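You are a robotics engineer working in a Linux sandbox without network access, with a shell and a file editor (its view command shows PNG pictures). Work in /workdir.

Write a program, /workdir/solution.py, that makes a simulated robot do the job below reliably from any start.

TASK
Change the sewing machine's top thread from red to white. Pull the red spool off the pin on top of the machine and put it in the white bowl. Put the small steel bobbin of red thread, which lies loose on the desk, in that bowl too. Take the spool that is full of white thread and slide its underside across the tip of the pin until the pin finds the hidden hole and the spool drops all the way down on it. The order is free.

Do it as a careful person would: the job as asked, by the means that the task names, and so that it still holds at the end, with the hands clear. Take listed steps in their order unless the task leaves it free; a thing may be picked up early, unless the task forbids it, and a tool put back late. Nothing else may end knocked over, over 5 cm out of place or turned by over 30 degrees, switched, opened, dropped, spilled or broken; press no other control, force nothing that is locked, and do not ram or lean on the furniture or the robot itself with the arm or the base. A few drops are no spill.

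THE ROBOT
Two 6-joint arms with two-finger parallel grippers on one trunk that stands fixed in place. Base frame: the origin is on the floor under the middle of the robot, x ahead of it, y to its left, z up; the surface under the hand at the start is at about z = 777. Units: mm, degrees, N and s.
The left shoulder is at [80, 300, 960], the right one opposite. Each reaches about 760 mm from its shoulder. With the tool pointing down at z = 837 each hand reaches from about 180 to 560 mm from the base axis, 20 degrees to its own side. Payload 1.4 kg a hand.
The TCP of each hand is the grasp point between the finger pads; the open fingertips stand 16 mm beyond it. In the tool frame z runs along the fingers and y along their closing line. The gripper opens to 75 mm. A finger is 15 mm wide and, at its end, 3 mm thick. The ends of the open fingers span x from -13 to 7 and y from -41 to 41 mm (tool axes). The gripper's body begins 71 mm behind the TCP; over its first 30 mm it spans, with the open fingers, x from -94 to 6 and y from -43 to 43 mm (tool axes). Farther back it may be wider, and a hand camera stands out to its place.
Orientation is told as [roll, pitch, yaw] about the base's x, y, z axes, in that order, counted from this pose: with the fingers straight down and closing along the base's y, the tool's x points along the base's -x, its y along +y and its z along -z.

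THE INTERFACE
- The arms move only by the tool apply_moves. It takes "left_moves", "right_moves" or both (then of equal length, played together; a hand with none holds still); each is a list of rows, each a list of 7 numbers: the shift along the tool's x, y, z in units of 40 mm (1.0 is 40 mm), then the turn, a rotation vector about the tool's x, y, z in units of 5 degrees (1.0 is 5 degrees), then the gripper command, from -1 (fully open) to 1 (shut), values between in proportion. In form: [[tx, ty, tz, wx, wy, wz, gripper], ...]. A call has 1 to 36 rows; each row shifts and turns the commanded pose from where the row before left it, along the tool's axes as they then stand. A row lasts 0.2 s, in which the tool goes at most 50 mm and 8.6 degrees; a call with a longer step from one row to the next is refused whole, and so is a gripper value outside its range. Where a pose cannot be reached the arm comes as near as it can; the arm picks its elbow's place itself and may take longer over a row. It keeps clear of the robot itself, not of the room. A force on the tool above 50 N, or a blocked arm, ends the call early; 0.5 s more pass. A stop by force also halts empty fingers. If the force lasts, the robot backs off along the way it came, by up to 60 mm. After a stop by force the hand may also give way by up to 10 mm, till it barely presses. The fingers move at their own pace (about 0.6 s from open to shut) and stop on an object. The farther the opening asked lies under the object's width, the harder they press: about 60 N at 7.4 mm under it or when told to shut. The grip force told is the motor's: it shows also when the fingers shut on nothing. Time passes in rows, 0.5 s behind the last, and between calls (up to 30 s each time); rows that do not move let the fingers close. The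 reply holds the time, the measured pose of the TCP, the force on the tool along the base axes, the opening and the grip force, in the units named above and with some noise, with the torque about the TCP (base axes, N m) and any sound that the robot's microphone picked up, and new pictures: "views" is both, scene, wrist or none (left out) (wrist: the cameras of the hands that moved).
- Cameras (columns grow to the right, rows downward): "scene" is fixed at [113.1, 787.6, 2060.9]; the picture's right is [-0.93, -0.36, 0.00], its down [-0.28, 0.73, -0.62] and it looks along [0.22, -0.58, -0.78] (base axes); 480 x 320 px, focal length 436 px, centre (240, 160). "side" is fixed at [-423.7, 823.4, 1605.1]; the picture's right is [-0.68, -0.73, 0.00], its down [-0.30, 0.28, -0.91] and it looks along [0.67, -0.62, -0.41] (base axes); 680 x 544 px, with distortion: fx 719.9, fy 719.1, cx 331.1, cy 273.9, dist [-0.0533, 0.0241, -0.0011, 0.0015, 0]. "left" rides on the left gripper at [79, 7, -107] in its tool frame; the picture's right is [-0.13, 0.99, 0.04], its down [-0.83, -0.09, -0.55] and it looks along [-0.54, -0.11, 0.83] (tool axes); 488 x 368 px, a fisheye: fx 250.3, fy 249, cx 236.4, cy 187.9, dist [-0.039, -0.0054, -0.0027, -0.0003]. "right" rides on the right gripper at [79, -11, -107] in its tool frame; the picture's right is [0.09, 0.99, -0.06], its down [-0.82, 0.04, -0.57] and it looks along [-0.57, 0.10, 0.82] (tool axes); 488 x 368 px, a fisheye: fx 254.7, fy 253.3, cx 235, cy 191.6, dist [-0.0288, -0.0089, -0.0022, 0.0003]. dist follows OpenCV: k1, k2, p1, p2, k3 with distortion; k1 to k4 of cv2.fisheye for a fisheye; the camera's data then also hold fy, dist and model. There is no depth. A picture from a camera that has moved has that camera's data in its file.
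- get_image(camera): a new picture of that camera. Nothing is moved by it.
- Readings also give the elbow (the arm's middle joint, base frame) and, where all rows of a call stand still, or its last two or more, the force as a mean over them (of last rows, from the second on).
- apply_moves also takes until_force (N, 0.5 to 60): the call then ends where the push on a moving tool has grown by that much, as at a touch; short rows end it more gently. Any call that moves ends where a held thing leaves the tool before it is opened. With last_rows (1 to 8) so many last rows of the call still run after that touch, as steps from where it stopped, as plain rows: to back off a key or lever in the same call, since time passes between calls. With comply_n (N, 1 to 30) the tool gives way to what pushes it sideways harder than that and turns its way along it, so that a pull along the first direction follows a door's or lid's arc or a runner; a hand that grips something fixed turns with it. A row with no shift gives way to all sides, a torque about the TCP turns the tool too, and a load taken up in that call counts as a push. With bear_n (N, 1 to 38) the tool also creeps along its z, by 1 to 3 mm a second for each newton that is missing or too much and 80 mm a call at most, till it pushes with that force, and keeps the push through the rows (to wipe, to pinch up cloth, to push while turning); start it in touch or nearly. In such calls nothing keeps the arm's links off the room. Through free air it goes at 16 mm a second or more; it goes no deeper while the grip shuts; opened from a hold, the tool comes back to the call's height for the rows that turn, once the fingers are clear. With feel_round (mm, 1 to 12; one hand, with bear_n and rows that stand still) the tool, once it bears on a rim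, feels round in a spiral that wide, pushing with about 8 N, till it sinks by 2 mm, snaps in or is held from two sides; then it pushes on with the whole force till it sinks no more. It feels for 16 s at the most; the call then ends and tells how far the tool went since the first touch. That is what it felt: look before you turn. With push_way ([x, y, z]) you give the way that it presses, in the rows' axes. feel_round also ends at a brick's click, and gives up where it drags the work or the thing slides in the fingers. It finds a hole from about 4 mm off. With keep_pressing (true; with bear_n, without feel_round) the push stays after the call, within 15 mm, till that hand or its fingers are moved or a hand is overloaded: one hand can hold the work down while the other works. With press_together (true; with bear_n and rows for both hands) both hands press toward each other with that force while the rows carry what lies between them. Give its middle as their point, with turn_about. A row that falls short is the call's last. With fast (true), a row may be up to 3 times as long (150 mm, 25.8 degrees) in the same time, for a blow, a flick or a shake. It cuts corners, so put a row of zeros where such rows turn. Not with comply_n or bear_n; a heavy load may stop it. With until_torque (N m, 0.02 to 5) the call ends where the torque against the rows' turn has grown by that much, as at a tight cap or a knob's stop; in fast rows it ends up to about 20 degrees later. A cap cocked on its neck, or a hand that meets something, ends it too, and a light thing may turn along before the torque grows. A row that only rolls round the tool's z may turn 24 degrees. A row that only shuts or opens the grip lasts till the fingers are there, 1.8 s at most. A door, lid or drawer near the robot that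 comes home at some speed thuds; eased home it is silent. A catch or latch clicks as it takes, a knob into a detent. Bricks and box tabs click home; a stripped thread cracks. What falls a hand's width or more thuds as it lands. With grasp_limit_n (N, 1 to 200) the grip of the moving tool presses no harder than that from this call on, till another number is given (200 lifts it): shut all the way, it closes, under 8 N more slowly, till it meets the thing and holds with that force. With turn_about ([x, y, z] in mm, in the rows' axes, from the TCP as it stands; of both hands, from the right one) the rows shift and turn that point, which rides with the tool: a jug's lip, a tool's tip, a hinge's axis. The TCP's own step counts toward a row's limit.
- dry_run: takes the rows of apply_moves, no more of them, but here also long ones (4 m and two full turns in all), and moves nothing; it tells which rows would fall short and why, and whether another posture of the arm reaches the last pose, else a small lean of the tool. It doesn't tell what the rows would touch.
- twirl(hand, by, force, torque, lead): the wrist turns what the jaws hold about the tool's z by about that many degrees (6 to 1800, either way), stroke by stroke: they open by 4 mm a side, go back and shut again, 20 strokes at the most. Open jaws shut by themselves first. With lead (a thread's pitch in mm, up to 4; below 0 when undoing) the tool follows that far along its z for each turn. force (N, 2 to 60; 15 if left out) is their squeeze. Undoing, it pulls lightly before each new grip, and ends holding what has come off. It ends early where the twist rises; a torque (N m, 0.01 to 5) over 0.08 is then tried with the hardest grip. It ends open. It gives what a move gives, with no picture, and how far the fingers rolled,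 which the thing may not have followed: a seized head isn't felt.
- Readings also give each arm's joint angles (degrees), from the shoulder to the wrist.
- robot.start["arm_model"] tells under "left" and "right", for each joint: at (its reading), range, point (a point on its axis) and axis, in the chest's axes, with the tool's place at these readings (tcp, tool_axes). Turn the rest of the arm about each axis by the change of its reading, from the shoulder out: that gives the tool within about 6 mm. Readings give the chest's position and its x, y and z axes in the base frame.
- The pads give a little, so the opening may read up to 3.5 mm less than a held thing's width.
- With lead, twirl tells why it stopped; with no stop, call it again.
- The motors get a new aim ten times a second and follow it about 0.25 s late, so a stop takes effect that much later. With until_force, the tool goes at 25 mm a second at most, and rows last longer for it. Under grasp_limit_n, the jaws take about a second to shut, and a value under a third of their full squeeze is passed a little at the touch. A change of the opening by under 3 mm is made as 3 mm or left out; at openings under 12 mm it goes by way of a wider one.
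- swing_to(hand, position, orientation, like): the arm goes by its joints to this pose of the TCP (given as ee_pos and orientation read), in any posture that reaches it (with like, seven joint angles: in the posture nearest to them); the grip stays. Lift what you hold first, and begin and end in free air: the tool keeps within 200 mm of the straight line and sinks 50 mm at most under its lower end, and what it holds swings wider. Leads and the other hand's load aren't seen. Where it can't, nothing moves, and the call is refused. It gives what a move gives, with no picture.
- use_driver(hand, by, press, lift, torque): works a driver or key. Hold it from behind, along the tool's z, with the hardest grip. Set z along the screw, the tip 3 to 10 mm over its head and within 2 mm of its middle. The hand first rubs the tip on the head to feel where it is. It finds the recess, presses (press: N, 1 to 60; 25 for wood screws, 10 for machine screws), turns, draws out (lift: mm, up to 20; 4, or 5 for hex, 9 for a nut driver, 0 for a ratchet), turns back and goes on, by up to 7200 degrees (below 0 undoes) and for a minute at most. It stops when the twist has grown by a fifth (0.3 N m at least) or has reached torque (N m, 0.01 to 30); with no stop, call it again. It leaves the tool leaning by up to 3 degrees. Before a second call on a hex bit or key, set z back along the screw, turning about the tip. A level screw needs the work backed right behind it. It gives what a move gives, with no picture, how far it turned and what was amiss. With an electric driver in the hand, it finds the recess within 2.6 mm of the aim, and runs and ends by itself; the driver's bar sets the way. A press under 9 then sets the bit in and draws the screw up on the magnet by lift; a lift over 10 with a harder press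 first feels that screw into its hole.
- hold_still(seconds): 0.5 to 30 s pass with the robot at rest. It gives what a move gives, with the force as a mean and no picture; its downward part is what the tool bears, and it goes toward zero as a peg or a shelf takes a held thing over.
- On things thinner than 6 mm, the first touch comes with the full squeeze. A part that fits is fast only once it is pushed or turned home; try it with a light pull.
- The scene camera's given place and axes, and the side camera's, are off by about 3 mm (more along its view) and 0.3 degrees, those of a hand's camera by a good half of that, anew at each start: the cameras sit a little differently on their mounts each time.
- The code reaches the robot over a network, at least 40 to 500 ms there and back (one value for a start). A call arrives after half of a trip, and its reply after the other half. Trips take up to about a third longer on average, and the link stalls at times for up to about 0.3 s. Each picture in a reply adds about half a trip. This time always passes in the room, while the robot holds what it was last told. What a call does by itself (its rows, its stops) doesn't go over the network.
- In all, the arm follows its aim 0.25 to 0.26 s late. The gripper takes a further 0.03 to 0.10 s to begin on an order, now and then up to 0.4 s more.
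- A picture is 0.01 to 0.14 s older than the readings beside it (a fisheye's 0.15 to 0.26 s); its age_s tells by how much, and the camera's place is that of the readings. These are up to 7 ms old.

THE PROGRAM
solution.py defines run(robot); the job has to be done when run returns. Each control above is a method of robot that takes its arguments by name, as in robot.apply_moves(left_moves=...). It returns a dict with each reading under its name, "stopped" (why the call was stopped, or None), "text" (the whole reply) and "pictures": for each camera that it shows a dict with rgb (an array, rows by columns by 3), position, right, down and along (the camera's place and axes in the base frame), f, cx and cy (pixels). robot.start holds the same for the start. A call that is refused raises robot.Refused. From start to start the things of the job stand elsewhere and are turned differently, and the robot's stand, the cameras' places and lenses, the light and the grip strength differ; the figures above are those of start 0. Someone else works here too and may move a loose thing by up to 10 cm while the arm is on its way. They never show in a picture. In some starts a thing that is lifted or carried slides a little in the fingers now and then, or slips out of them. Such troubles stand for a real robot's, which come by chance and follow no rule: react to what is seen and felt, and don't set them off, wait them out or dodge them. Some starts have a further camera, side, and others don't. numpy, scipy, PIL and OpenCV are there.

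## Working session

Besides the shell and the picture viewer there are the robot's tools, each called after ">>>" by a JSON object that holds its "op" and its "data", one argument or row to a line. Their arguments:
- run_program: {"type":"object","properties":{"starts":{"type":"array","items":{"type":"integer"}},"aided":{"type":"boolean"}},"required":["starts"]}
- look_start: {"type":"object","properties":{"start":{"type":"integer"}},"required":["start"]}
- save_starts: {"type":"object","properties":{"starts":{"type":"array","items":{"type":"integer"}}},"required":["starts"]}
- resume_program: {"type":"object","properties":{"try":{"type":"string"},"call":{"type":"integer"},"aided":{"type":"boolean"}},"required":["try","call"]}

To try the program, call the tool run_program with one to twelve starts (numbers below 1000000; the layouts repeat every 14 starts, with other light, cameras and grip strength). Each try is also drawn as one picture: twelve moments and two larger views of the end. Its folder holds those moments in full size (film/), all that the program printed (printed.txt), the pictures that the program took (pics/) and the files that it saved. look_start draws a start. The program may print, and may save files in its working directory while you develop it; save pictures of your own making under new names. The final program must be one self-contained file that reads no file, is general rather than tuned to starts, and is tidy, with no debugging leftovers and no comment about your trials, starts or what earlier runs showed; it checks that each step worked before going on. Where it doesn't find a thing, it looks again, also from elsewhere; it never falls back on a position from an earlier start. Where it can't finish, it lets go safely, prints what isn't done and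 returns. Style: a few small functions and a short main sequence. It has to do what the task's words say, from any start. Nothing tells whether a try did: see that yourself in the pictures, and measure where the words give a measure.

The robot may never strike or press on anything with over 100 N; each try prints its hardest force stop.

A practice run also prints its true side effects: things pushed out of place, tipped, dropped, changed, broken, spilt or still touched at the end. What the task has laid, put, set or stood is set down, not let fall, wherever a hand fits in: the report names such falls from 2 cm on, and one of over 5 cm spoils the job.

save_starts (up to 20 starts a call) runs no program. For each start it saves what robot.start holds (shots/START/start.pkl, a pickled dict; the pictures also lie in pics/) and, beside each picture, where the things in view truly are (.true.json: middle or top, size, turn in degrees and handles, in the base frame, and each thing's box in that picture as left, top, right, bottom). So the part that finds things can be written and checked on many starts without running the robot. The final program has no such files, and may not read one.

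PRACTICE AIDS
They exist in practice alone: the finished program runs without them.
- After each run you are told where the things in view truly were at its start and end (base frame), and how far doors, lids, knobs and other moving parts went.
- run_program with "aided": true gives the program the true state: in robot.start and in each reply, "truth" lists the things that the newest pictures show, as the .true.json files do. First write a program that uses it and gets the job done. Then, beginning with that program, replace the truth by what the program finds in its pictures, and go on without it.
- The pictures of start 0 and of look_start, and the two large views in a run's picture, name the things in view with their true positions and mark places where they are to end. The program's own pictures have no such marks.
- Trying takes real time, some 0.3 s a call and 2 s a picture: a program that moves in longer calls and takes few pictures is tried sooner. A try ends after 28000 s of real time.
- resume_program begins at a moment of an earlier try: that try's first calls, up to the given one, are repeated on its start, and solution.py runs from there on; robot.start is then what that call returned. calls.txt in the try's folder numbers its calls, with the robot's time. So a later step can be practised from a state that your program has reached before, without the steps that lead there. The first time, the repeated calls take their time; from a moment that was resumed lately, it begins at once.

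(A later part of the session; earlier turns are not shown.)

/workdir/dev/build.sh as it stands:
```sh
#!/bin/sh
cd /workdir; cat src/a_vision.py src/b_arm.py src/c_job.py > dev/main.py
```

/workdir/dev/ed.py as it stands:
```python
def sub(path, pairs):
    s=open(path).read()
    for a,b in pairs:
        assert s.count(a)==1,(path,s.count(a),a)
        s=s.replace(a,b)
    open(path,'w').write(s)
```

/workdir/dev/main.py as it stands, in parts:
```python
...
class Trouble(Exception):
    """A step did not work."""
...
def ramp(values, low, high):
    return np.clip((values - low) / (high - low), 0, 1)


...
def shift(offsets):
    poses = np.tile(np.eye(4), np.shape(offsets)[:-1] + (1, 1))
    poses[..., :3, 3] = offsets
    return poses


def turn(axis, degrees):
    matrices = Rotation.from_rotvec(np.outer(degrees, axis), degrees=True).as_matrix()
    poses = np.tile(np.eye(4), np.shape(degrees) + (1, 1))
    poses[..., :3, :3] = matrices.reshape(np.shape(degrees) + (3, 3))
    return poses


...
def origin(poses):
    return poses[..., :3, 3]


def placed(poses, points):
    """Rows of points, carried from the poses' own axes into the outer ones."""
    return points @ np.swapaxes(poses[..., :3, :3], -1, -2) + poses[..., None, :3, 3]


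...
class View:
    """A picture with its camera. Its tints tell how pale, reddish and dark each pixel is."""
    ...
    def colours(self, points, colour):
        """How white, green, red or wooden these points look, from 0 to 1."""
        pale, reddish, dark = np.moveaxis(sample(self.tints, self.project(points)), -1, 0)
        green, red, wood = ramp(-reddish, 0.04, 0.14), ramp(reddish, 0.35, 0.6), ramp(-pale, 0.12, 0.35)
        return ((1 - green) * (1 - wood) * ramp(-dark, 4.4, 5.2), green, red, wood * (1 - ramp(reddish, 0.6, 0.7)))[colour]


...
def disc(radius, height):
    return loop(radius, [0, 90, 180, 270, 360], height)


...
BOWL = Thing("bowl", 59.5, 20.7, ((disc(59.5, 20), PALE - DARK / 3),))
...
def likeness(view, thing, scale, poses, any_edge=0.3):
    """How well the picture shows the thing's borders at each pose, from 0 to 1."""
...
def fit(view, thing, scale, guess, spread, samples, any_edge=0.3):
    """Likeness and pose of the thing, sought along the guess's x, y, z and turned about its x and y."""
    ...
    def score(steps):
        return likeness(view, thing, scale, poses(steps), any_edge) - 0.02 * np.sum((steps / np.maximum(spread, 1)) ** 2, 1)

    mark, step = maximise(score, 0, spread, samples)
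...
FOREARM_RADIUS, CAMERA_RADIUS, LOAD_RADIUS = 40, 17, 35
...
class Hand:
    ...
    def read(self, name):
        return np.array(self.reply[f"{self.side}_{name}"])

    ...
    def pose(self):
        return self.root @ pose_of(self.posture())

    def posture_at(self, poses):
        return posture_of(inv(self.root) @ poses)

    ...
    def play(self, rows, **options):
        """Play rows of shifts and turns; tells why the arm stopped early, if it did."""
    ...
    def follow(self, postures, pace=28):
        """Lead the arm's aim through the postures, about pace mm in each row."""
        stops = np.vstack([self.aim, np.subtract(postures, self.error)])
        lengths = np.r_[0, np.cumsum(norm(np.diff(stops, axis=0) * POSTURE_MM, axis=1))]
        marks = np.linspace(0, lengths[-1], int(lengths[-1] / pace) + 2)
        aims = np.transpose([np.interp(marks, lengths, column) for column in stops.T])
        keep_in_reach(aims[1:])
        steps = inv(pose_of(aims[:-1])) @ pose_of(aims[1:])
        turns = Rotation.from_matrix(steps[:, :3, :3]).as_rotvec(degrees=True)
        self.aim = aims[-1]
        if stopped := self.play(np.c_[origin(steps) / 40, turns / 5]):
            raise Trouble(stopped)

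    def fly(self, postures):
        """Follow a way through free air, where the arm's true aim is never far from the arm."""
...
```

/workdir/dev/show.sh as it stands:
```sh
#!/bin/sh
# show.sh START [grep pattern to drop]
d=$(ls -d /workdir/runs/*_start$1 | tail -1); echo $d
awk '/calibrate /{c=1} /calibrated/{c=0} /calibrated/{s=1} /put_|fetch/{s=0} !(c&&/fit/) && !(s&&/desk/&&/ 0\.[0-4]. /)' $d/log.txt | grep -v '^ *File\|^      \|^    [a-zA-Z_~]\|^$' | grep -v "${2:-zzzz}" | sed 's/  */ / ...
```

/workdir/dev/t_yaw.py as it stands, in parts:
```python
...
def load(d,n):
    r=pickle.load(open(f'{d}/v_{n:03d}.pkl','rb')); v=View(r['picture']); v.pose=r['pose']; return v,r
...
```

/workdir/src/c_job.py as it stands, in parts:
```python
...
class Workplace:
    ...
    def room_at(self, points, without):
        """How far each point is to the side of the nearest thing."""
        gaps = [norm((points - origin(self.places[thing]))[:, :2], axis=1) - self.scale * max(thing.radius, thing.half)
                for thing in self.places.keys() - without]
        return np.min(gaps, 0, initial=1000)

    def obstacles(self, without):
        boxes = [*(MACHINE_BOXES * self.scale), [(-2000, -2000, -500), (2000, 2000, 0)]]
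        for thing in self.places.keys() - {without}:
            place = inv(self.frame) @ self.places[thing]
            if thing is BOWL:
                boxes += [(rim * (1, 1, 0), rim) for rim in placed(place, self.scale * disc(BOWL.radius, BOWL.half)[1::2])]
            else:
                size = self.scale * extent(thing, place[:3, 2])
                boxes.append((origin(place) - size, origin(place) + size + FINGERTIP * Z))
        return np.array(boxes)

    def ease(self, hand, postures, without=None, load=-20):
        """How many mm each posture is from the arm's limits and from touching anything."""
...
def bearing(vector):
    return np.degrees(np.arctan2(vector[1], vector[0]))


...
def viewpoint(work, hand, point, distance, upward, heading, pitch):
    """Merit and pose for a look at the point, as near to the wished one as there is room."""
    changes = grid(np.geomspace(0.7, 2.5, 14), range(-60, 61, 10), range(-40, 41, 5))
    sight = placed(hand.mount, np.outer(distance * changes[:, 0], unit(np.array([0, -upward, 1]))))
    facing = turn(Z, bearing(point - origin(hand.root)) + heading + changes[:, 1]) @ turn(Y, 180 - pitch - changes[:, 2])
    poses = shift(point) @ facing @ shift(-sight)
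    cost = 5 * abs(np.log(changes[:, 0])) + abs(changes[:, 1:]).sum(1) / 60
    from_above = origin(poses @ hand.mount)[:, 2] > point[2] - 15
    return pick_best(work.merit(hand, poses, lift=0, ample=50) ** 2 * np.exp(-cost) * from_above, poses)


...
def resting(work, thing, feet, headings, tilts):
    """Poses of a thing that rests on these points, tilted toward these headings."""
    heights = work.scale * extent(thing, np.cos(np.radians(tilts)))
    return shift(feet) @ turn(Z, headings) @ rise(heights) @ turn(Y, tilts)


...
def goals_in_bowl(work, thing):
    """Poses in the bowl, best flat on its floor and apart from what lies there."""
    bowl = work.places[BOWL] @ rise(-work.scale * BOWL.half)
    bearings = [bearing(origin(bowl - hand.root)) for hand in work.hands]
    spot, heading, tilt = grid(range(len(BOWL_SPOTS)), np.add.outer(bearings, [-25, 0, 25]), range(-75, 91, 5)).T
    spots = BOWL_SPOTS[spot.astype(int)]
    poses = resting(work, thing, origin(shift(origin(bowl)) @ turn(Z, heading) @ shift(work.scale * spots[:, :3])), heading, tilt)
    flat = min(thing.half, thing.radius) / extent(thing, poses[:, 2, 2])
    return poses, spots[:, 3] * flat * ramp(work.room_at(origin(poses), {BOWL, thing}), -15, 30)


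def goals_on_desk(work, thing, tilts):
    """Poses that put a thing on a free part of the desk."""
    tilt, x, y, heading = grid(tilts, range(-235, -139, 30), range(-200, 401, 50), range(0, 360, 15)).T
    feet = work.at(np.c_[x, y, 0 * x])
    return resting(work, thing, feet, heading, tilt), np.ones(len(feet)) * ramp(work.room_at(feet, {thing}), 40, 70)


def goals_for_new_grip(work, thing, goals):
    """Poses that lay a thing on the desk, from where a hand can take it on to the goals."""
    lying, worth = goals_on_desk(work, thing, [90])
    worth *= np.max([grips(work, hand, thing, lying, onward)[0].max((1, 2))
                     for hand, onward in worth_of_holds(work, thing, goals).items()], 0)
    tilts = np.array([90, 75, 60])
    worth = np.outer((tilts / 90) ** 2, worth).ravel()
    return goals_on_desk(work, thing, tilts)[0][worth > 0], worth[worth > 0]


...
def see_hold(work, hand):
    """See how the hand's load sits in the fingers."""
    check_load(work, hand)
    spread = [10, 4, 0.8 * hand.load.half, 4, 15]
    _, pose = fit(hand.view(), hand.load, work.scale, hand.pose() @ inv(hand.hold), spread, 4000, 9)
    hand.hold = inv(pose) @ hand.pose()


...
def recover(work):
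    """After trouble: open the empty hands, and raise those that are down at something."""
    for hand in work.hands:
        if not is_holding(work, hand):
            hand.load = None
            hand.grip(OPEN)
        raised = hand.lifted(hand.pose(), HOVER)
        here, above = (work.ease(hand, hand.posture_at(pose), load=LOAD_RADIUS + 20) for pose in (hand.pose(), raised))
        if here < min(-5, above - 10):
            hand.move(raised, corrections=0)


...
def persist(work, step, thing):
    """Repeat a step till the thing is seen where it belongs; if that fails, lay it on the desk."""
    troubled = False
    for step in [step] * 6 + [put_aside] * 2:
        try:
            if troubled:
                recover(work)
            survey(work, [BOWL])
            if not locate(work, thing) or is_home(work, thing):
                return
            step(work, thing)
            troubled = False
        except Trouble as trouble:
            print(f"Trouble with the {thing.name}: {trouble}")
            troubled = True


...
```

```bash
cd /workdir && python - <<'E'
import ast,re,collections
src=open('dev/main.py').read()
t=ast.parse(src)
names=collections.Counter(re.findall(r'[A-Za-z_]\w*',src))
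defs=set()
for n in ast.walk(t):
    if isinstance(n,(ast.FunctionDef,ast.ClassDef)): defs.add(n.name)
    if isinstance(n,ast.Name) and isinstance(n.ctx,ast.Store): defs.add(n.id)
    if isinstance(n,ast.arg): defs.add(n.arg)
print('once:',[d for d in defs if names[d]==1])
for f in ast.walk(t):
    if isinstance(f,ast.FunctionDef):
        st={n.id for n in ast.walk(f) if isinstance(n,ast.Name) and isinstance(n.ctx,ast.Store)}|{a.arg for a in f.args.args}
        ld={n.id for n in ast.walk(f) if isinstance(n,ast.Name) and isinstance(n.ctx,ast.Load)}
        if st-ld-{'_','self'}: print(f.name,st-ld-{'_','self'})
for i,l in enumerate(src.split('\n'),1):
    if len(l)>118: print(i,len(l),l.strip()[:100])
print(sorted(((f.end_lineno-f.lineno+1,f.name) for f in ast.walk(t) if isinstance(f,ast.FunctionDef)),reverse=True)[:8], sum(isinstance(f,ast.FunctionDef) for f in ast.walk(t)))
E
sh dev/show.sh 57 'sway\|STATE\|goal' 170 | sed -n '/slide from/,$p' | head -40
```

```text
once: ['run']
146 123 return ((1 - green) * (1 - wood) * ramp(-dark, 4.4, 5.2), green, red, wood * (1 - ramp(reddish, 0.6,
213 124 return likeness(view, thing, scale, poses(steps), any_edge) - 0.02 * np.sum((steps / np.maximum(spre
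520 119 gaps = [norm((points - origin(self.places[thing]))[:, :2], axis=1) - self.scale * max(thing.radius, 
529 123 boxes += [(rim * (1, 1, 0), rim) for rim in placed(place, self.scale * disc(BOWL.radius, BOWL.half)[
618 121 facing = turn(Z, bearing(point - origin(hand.root)) + heading + changes[:, 1]) @ turn(Y, 180 - pitch
784 130 poses = resting(work, thing, origin(shift(origin(bowl)) @ turn(Z, heading) @ shift(work.scale * spot
1019 119 here, above = (work.ease(hand, hand.posture_at(pose), load=LOAD_RADIUS + 20) for pose in (hand.pose(
[(28, 'calibrate'), (24, 'way'), (24, 'see_on_desk'), (19, 'get_bearings'), (17, 'likeness'), (16, 'fetch'), (16, 'close_in'), (15, 'persist')] 126
 348 slide from [-9.2 0.1 4.1] true centre [-12.1 -0.6 74. ] 8 posture [-27.3 401. 265.7 112.1 5.3 2. ]
 353 slid True [ 3.6 -2.3 2.3]
 355 move l [ 623.2 8.5 1064.1] tilt 68 hd -34 err [-0.8 0.5 -4.9] F [ 6.6 -3.8 1.6] gap 23.8
 360 wiggle 36.2 lag 10
 360 letdown False [-11.2 1.6 -21.9]
 362 move l [ 622.5 8. 1112.2] tilt 68 hd -34 err [-3.5 0.7 2.7] F [-8.2 4.7 -4.8] gap 23.8
 365 move l [ 616.1 3.8 1112.1] tilt 68 hd -34 err [-1. 0.5 1.1] F [-4.4 2.5 -3.4] gap 23.8
 365 fit v44 white spool 0.46 off [-0.8 -0.3 0.1] turn -0.2 dist 144
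 369 move l [ 616.9 3.6 1089. ] tilt 68 hd -34 err [0.1 0.1 1.8] F [-0.8 0.5 -1.3] gap 23.8
 369 fit v45 pin 0.59 off [-0.5 -0.9 0.9] turn 0.1 dist 157
 371 fit v46 pin 0.58 off [-2.4 -0.8 1.1] turn 0.1 dist 157
 372 fit v47 pin 0.57 off [-2.6 -0.4 1.1] turn 0.1 dist 158
 374 fit v48 pin 0.57 off [-2.4 -1. 1. ] turn 0.3 dist 158
 374 slide from [-13.8 0.1 6.2] true centre [-18.3 0.7 77. ] 8 posture [-27.2 392.9 267.7 111.6 5.7 2. ]
 380 slid True [ 2.7 -1.9 0.2]
 382 move l [ 618.6 10.5 1064. ] tilt 68 hd -34 err [-1.2 0.1 -9. ] F [-1.5 0.9 -3.4] gap 23.8
 388 wiggle 35.9 lag 11
 388 letdown False [-17.3 -0.1 -22.6]
 391 move l [ 617.2 8.9 1112.1] tilt 68 hd -34 err [ 0.2 -0.1 -1.6] F [-12.2 5.5 -6.6] gap 23.8
 393 move l [ 627.5 -1.8 1112.1] tilt 68 hd -34 err [ 0. -0.2 -0.4] F [-11.6 7.1 -6.9] gap 23.8
 393 fit v49 white spool 0.44 off [1.4 0.1 0.3] turn -0.2 dist 145
 395 move l [ 626.4 -1.1 1088.8] tilt 68 hd -34 err [-0.1 -0. 0.2] F [11.1 -6.1 4.8] gap 23.8
 395 fit v50 pin 0.55 off [0.3 0.8 1.6] turn -0.1 dist 148
 396 fit v51 pin 0.56 off [-1.1 -1. 0.5] turn -0.0 dist 146
 398 fit v52 pin 0.55 off [-2.4 -1. 0.1] turn -0.2 dist 146
 400 fit v53 pin 0.56 off [-2.9 -1. 0. ] turn 0.1 dist 147
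 402 fit v54 pin 0.56 off [-2.9 -1.1 0.2] turn 0.1 dist 147
 402 slide from [-1.7 -0.8 4.4] true centre [-7.6 -0.5 75. ] 7 posture [-27.2 402.1 262.9 111. 5.6 2. ]
 417 slid True 3,-4,3 3,-4,3 3,-3,2 3,-4,3 4,-3,2 5,-3,2 6,-3,2 8,-3,-15 [-4.2 1.7 -1.5]
 418 move l [ 637.3 -1.6 1063.8] tilt 68 hd -34 err [-0.8 0.1 5. ] F [-9. 5.2 -4.9] gap 23.8
 423 wiggle 10.0 lag 4
 426 move l [ 637.7 -2.3 1041.8] tilt 68 hd -34 err [-0.8 1.2 13.2] F [-0.6 -0.9 1.7] gap 23.8
 431 wiggle 7.0 lag 21
 431 letdown True [ 7.5 -1.6 -29.1]
 431 let_go
 434 grip l 39.8 gap 39.6 0.0
 437 move l [ 635.3 -1.7 1112.4] tilt 70 hd -33 err [ 0.9 -1. 0.5] F [-7.5 4.7 -4.1] gap 39.6
 440 grip l 52 gap 51.8 0.1
 450 fit v55 white spool 0.43 off [-2.1 3.2 -0.4] turn -0.8 dist 163
 450 fit v55 pin 0.23 off [-9.3 -5.2 0. ] turn 4.8 dist 154
```

View /workdir/runs/029_start67/film.png

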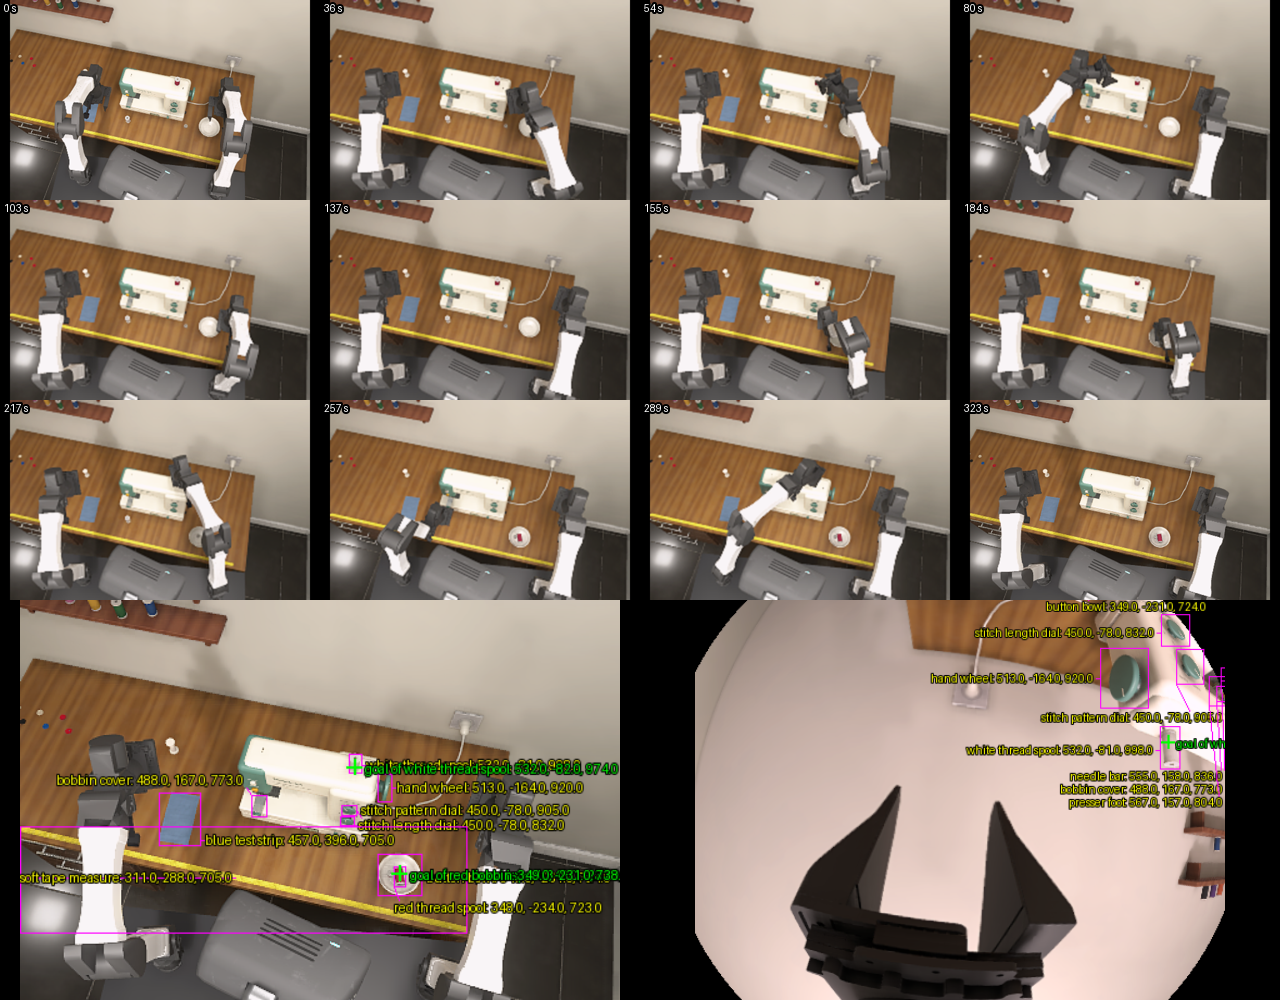

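```bash
cd /workdir && cat > dev/tilts.py <<'E'
import sys,glob,re
import numpy as np
num=lambda s:[float(x) for x in re.findall(r'-?\d+\.?\d*',s)]
for g in sys.argv[1:]:
  for d in sorted(glob.glob('/workdir/runs/'+g)):
    fits=[]; held=False; done=False
    for l in open(d+'/log.txt'):
        if re.search(r'grip [lr] 0 ',l): fits=[]; done=False
        if 'fit' in l and 'white spool' in l: v=num(l.split('white spool')[1]); fits.append((l.split()[2],v[0],v[4]))
        if 'slide from' in l and 'true centre [' in l and not done:
            s=num(l.split('from')[1]); done=True
            print(d.split('/')[-1],'true tilt',min(s[6],180-s[6]),'stretch %.0f'%np.hypot(s[8],s[9]),' '.join('%s:%.2f/%+.0f'%f for f in fits))
E
python dev/tilts.py '018*' '02[0-49]*'
```

```text
018_start1 true tilt 3.0 stretch 487 v38:0.47/+1 v39:0.45/-2
018_start2 true tilt 8.0 stretch 494 v33:0.48/+2 v34:0.43/+6
018_start9 true tilt 6.0 stretch 496 v69:0.49/+1 v70:0.46/-4
020_start4 true tilt 6.0 stretch 490 v33:0.49/+1 v34:0.46/-3
020_start7 true tilt 8.0 stretch 463 v35:0.48/+4 v36:0.42/+4
021_start10 true tilt 6.0 stretch 474 v33:0.52/+6 v34:0.41/+0
021_start11 true tilt 4.0 stretch 431 v32:0.54/+3 v33:0.49/-0
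021_start5 true tilt 8.0 stretch 481 v32:0.44/+1 v33:0.44/+7
021_start6 true tilt 4.0 stretch 487 v30:0.54/+2 v31:0.46/-4
021_start8 true tilt 4.0 stretch 477 v36:0.50/+4 v37:0.40/+0
021_start9 true tilt 8.0 stretch 499 v47:0.48/+1 v48:0.45/-1
022_start0 true tilt 5.0 stretch 457 v38:0.53/+1 v39:0.49/-3
022_start15 true tilt 6.0 stretch 471 v38:0.46/+2 v39:0.48/-5
022_start16 true tilt 3.0 stretch 494 v31:0.54/+1 v32:0.41/-5
022_start17 true tilt 2.0 stretch 423 v34:0.55/+2 v35:0.41/-0
022_start23 true tilt 3.0 stretch 495 v51:0.41/+1 v52:0.46/-5
022_start26 true tilt 6.0 stretch 467 v34:0.54/+1 v35:0.46/-5
022_start27 true tilt 8.0 stretch 497 v31:0.58/+2 v32:0.46/-0
023_start28 true tilt 6.0 stretch 477 v53:0.51/+2 v54:0.45/-9
023_start32 true tilt 3.0 stretch 447 v69:0.55/+1 v70:0.48/-3
023_start35 true tilt 1.0 stretch 347 v55:0.48/+2 v56:0.47/-0
023_start41 true tilt 7.0 stretch 502 v48:0.51/+0 v49:0.45/-0
024_start32 true tilt 11.0 stretch 492 v54:0.53/+5 v55:0.49/-0
024_start37 true tilt 4.0 stretch 498 v68:0.45/+1 v69:0.46/-5
024_start41 true tilt 7.0 stretch 503 v44:0.56/+1 v45:0.43/-0
024_start55 true tilt 7.0 stretch 512 v46:0.57/-0 v47:0.46/-4
029_start56 true tilt 8.0 stretch 494 v46:0.47/+1 v47:0.44/-14
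029_start57 true tilt 8.0 stretch 481 v39:0.52/+2 v40:0.47/-8
029_start65 true tilt 3.0 stretch 496 v31:0.54/+1 v32:0.44/-3
029_start67 true tilt 3.0 stretch 490 v37:0.47/-3 v38:0.44/-0
029_start68 true tilt 4.0 stretch 472 v31:0.48/+0 v32:0.44/-4
029_start69 true tilt 3.0 stretch 497 v35:0.53/+2 v36:0.49/-0
```

```bash
cd /workdir && cat dev/t_hold.py | head -30; cat > dev/t_tilt.py <<'E'
import sys,glob,pickle
sys.path.insert(0,'/workdir/dev')
import numpy as np, main as M
from numpy.linalg import inv
from multiprocessing import Pool
def calls(d):
    f=open(d+'/calls.pkl','rb')
    while True:
        try: yield pickle.load(f)
        except EOFError: return
tilt=lambda p:np.degrees(np.arccos(abs(p[2,2])))
def view(v):
    w=M.View(v['picture']); w.pose=v['pose']; return w
def one(d):
    out=[]
    cs=[c for c in calls(d) if c[0]=='fit' and c[2]=='white spool' and c[5][0][0]==10]
    for a,b in zip(cs,cs[1:]):
        if b[1]!=a[1]+1 or a[4][2,3]>b[4][2,3]-150: continue
        va,vb=(pickle.load(open(f'{d}/v_{c[1]:03d}.pkl','rb')) for c in (a,b))
        if 'white thread spool' not in vb['truth']: continue
        t=vb['truth']['white thread spool']; tt=t.get('tilt',0); tt=min(tt,180-tt)
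        h0=inv(a[4])@va['tool']; row=[tt,tilt(vb['tool']@inv(h0))]
        out_dir=M.turn(M.Z,vb['told'][0])[:3,:3].T
        true=np.subtract(t['centre'],vb['truth']['spool pin']['top'])-(0,0,1+25.1*a[3])
        pos=[out_dir@(M.origin(vb['tool']@inv(h0)-vb['seat'])-true)]
        for s in (15,7,4):
            h=h0
            for v in (va,vb):
                p=M.fit(view(v),M.WHITE_SPOOL,a[3],v['tool']@inv(h),[10,4,20,4*s/15+.5,s],4000,9)[1]; h=inv(p)@v['tool']
            row.append(tilt(p)); pos.append(out_dir@(M.origin(p-vb['seat'])-true))
        out.append((d.split('/')[-1],row,pos))
    return out
if __name__=='__main__':
    ds=sorted(d for g in ('018*','02[0-49]*') for d in glob.glob('/workdir/runs/'+g))
    R=sum(Pool(4).map(one,ds),[])
    np.set_printoptions(precision=0,suppress=True,linewidth=200)
    for n,r,p in R: print(n,np.array(r),np.array(p)[:,0],np.array(p)[:,2])
    A=np.array([r for _,r,_ in R]); P=np.array([p for *_,p in R]); np.set_printoptions(precision=1)
    print('tilt rms',np.sqrt(np.mean((A[:,1:]-A[:,:1])**2,0))); print('mean',P.mean(0).T,'sd',P.std(0).T)
E
time python dev/t_tilt.py
```

```text
import sys,pickle,glob; sys.path.insert(0,'/workdir/dev')
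import main as M
from crop import *
np.set_printoptions(precision=1,suppress=True,linewidth=200)
SETS={'016_start0':(37,38),'016_start1':(41,42,47,51),'016_start2':(30,31,36,40),'016_start9':(98,99),'016_start12':(33,34,37),'016_start13':(40,41),'012_start3':(33,34)}
def cases():
    for r,ns in SETS.items():
        run='/workdir/runs/'+r
        c=[c for c in calls(run) if c[0]=='fit' and c[2]=='white spool' and c[1]==ns[0]-1][0]
        inhand=inv(load(run,c[1]).d['tool'])@c[4]
        for n in ns: v=load(run,n); yield r,n,v,v.d['tool']@inhand
def local(v,s=8):
    q=(v.rgb+20)/cv2.GaussianBlur(v.rgb+20,(0,0),s); r,g,b=cv2.split(np.float32(q)); v.layers=cv2.merge([b-r,r-g,-(r+g+b)/3])
def mk(cap,k=.7):
    def likeness(view, thing, scale, poses):
        to_eye, axes = origin(view.pose - poses), poses[:, :3, 2]
        axes = np.where(np.sum(axes * to_eye, 1, keepdims=True) < 0, -axes, axes)
        across = unit(np.cross(axes, to_eye))
        frames = scale * np.stack([np.cross(across, axes), across, axes], 1)
        total, weights = 0, 1e-9
        for border, contrast in thing.patches:
            pixels = view.project(origin(poses)[:, None] + border @ frames)
            middle, step = (pixels[:, 1:] + pixels[:, :-1]) / 2, np.diff(pixels, axis=1)
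            inward, length = unit(step[..., ::-1] * [1, -1]), norm(step, axis=-1) + 1e-9
            change = sample(view.layers, middle + 1.3 * inward) - sample(view.layers, middle - 1.3 * inward)
            edge = np.nan_to_num(np.maximum(change @ contrast, 0) + cap*np.tanh(3 * abs(change[..., 2])/cap))
            weight = np.sqrt(np.maximum(-np.sum(np.sum(middle * inward, -1) * length, 1), 0))
            total = total + weight * np.average(edge / (edge + k), 1, length)
            weights = weights + weight
        return total / weights
018_start1 [0. 1. 2. 2. 1.] [-5. -2. -2. -2.] [4. 3. 3. 3.]
018_start2 [11. 11.  4.  9.  9.] [-4.  2. -5. -5.] [2. 1. 2. 2.]
018_start9 [10. 11. 14. 14. 13.] [1. 3. 3. 3.] [1. 3. 3. 3.]
020_start4 [2. 1. 3. 3. 1.] [2. 2. 2. 1.] [2. 3. 3. 3.]
020_start7 [3. 4. 1. 0. 0.] [-0.  0.  0.  0.] [4. 5. 5. 5.]
021_start10 [5. 5. 1. 1. 6.] [-1. -2. -2.  0.] [1. 2. 2. 2.]
021_start11 [3. 3. 0. 0. 0.] [-6. -6. -6. -6.] [1. 1. 2. 1.]
021_start5 [8. 8. 0. 0. 6.] [-3. -3. -3.  0.] [ 0.  1.  1. -0.]
021_start6 [1. 2. 4. 4. 3.] [-1.  1.  1.  1.] [2. 3. 3. 3.]
021_start8 [3. 4. 5. 1. 0.] [4. 8. 1. 1.] [4. 2. 4. 5.]
021_start9 [8. 8. 8. 8. 8.] [-4. -7. -7. -7.] [-1.  1.  1.  1.]
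022_start0 [1. 2. 3. 3. 3.] [-1.  0.  0.  0.] [4. 5. 4. 4.]
022_start15 [2. 1. 5. 4. 3.] [2. 5. 5. 5.] [7. 5. 4. 5.]
022_start16 [ 7.  8. 12. 11.  7.] [-7. -1. -1. -5.] [-0.  5.  5.  1.]
022_start17 [3. 2. 1. 1. 1.] [-2. -2. -2. -2.] [1. 2. 2. 2.]
022_start23 [10. 10. 14. 14. 11.] [-4. -2. -2. -4.] [-1.  6.  6.  3.]
022_start26 [1. 2. 5. 5. 4.] [1. 3. 3. 3.] [1. 5. 5. 5.]
022_start27 [10. 11. 10. 10. 10.] [1. 1. 1. 1.] [4. 3. 3. 3.]
023_start28 [2. 1. 5. 5. 3.] [-4.  1.  0.  0.] [1. 3. 3. 3.]
023_start32 [1. 1. 3. 3. 2.] [24. 30. 30. 30.] [3. 4. 3. 3.]
023_start35 [2. 1. 1. 0. 0.] [3. 2. 2. 2.] [2. 3. 3. 3.]
023_start41 [ 9. 10. 10. 10. 10.] [-8. -9. -9. -9.] [3. 5. 5. 5.]
024_start32 [14. 14.  9.  9. 15.] [ 3.  5.  6. -2.] [-0.  0.  0.  1.]
024_start37 [ 8.  8. 12. 11.  7.] [ 0.  1.  1. -2.] [2. 7. 7. 3.]
024_start41 [ 8. 10. 10. 10. 10.] [-10. -10. -10. -10.] [1. 4. 4. 4.]
024_start55 [11. 11. 16. 12. 12.] [-2. -1. -4. -4.] [4. 6. 3. 3.]
029_start56 [ 5.  1. 10.  7.  2.] [-6. -0.  1. -1.] [1. 4. 5. 3.]
029_start57 [1. 2. 9. 6. 3.] [-0.  4.  3.  4.] [3. 5. 4. 5.]
029_start65 [ 9. 10. 11. 11. 11.] [-2.  0.  0.  0.] [2. 5. 5. 5.]
029_start67 [ 7.  8. 13. 11. 11.] [2. 2. 1. 1.] [2. 1. 1. 1.]
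029_start68 [1. 1. 3. 3. 2.] [-1.  2.  2.  2.] [4. 5. 5. 4.]
029_start69 [ 7. 10.  8.  8.  8.] [-8. -6. -6. -6.] [1. 2. 2. 2.]
tilt rms [1.2 3.8 3.  1.9]
mean [[-1.1  0.7  0.1 -0.3]
 [-1.1 -1.1 -1.  -1.1]
 [ 2.   3.4  3.4  3. ]] sd [[5.7 6.6 6.5 6.5]
 [2.  2.  1.9 1.8]
 [1.7 1.7 1.6 1.4]]
real	0m17.728s
user	0m30.349s
sys	0m3.169s
```

```bash
cd /workdir && python - <<'E'
import sys; sys.path.insert(0,'dev')
from ed import sub
sub('src/c_job.py',[
('spread = [10, 4, 0.8 * hand.load.half, 4, 15]','spread = [10, 4, 0.8 * hand.load.half, 2, 4]'),
('''        gaps = [norm((points - origin(self.places[thing]))[:, :2], axis=1) - self.scale * max(thing.radius, thing.half)
                for thing in self.places.keys() - without]
''','''        gaps = [norm((points - origin(place))[:, :2], axis=1) - self.scale * max(thing.radius, thing.half)
                for thing, place in self.places.items() if thing not in without]
'''),
('''                boxes += [(rim * (1, 1, 0), rim) for rim in placed(place, self.scale * disc(BOWL.radius, BOWL.half)[1::2])]
''','''                rim = placed(place, self.scale * disc(BOWL.radius, BOWL.half))
                boxes += [(point * (1, 1, 0), point) for point in rim[1::2]]
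'''),
('''    facing = turn(Z, bearing(point - origin(hand.root)) + heading + changes[:, 1]) @ turn(Y, 180 - pitch - changes[:, 2])
    poses = shift(point) @ facing @ shift(-sight)
''','''    headings = bearing(point - origin(hand.root)) + heading + changes[:, 1]
    poses = shift(point) @ turn(Z, headings) @ turn(Y, 180 - pitch - changes[:, 2]) @ shift(-sight)
'''),
('''    poses = resting(work, thing, origin(shift(origin(bowl)) @ turn(Z, heading) @ shift(work.scale * spots[:, :3])), heading, tilt)
''','''    feet = origin(bowl) + origin(turn(Z, heading) @ shift(work.scale * spots[:, :3]))
    poses = resting(work, thing, feet, heading, tilt)
'''),
('''        here, above = (work.ease(hand, hand.posture_at(pose), load=LOAD_RADIUS + 20) for pose in (hand.pose(), raised))
''','''        here, above = work.ease(hand, hand.posture_at(np.array([hand.pose(), raised])), load=LOAD_RADIUS + 20)
'''),
('''    return goals_on_desk(work, thing, tilts)[0][worth > 0], worth[worth > 0]
''','''    useful = np.argsort(-worth)[:max(np.count_nonzero(worth), 1)]
    return goals_on_desk(work, thing, tilts)[0][useful], worth[useful]
'''),
('''        except Trouble as trouble:
            print(f"Trouble with''','''        except (Trouble, work.robot.Refused) as trouble:
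            print(f"Trouble with'''),
])
sub('src/a_vision.py',[
('''        return ((1 - green) * (1 - wood) * ramp(-dark, 4.4, 5.2), green, red, wood * (1 - ramp(reddish, 0.6, 0.7)))[colour]
''','''        white = (1 - green) * (1 - wood) * ramp(-dark, 4.4, 5.2)
        return (white, green, red, wood * (1 - ramp(reddish, 0.6, 0.7)))[colour]
'''),
('''        return likeness(view, thing, scale, poses(steps), any_edge) - 0.02 * np.sum((steps / np.maximum(spread, 1)) ** 2, 1)
''','''        strayed = np.sum((steps / np.maximum(spread, 1)) ** 2, 1)
        return likeness(view, thing, scale, poses(steps), any_edge) - 0.02 * strayed
''')])
sub('src/b_arm.py',[('''        self.aim = aims[-1]
        if stopped := self.play(np.c_[origin(steps) / 40, turns / 5]):
            raise Trouble(stopped)
''','''        if stopped := self.play(np.c_[origin(steps) / 40, turns / 5]):
            raise Trouble(stopped)
        self.aim = aims[-1]
''')])
E
sh dev/build.sh; awk 'length>118' dev/main.py | wc -l
```

```text
0
```

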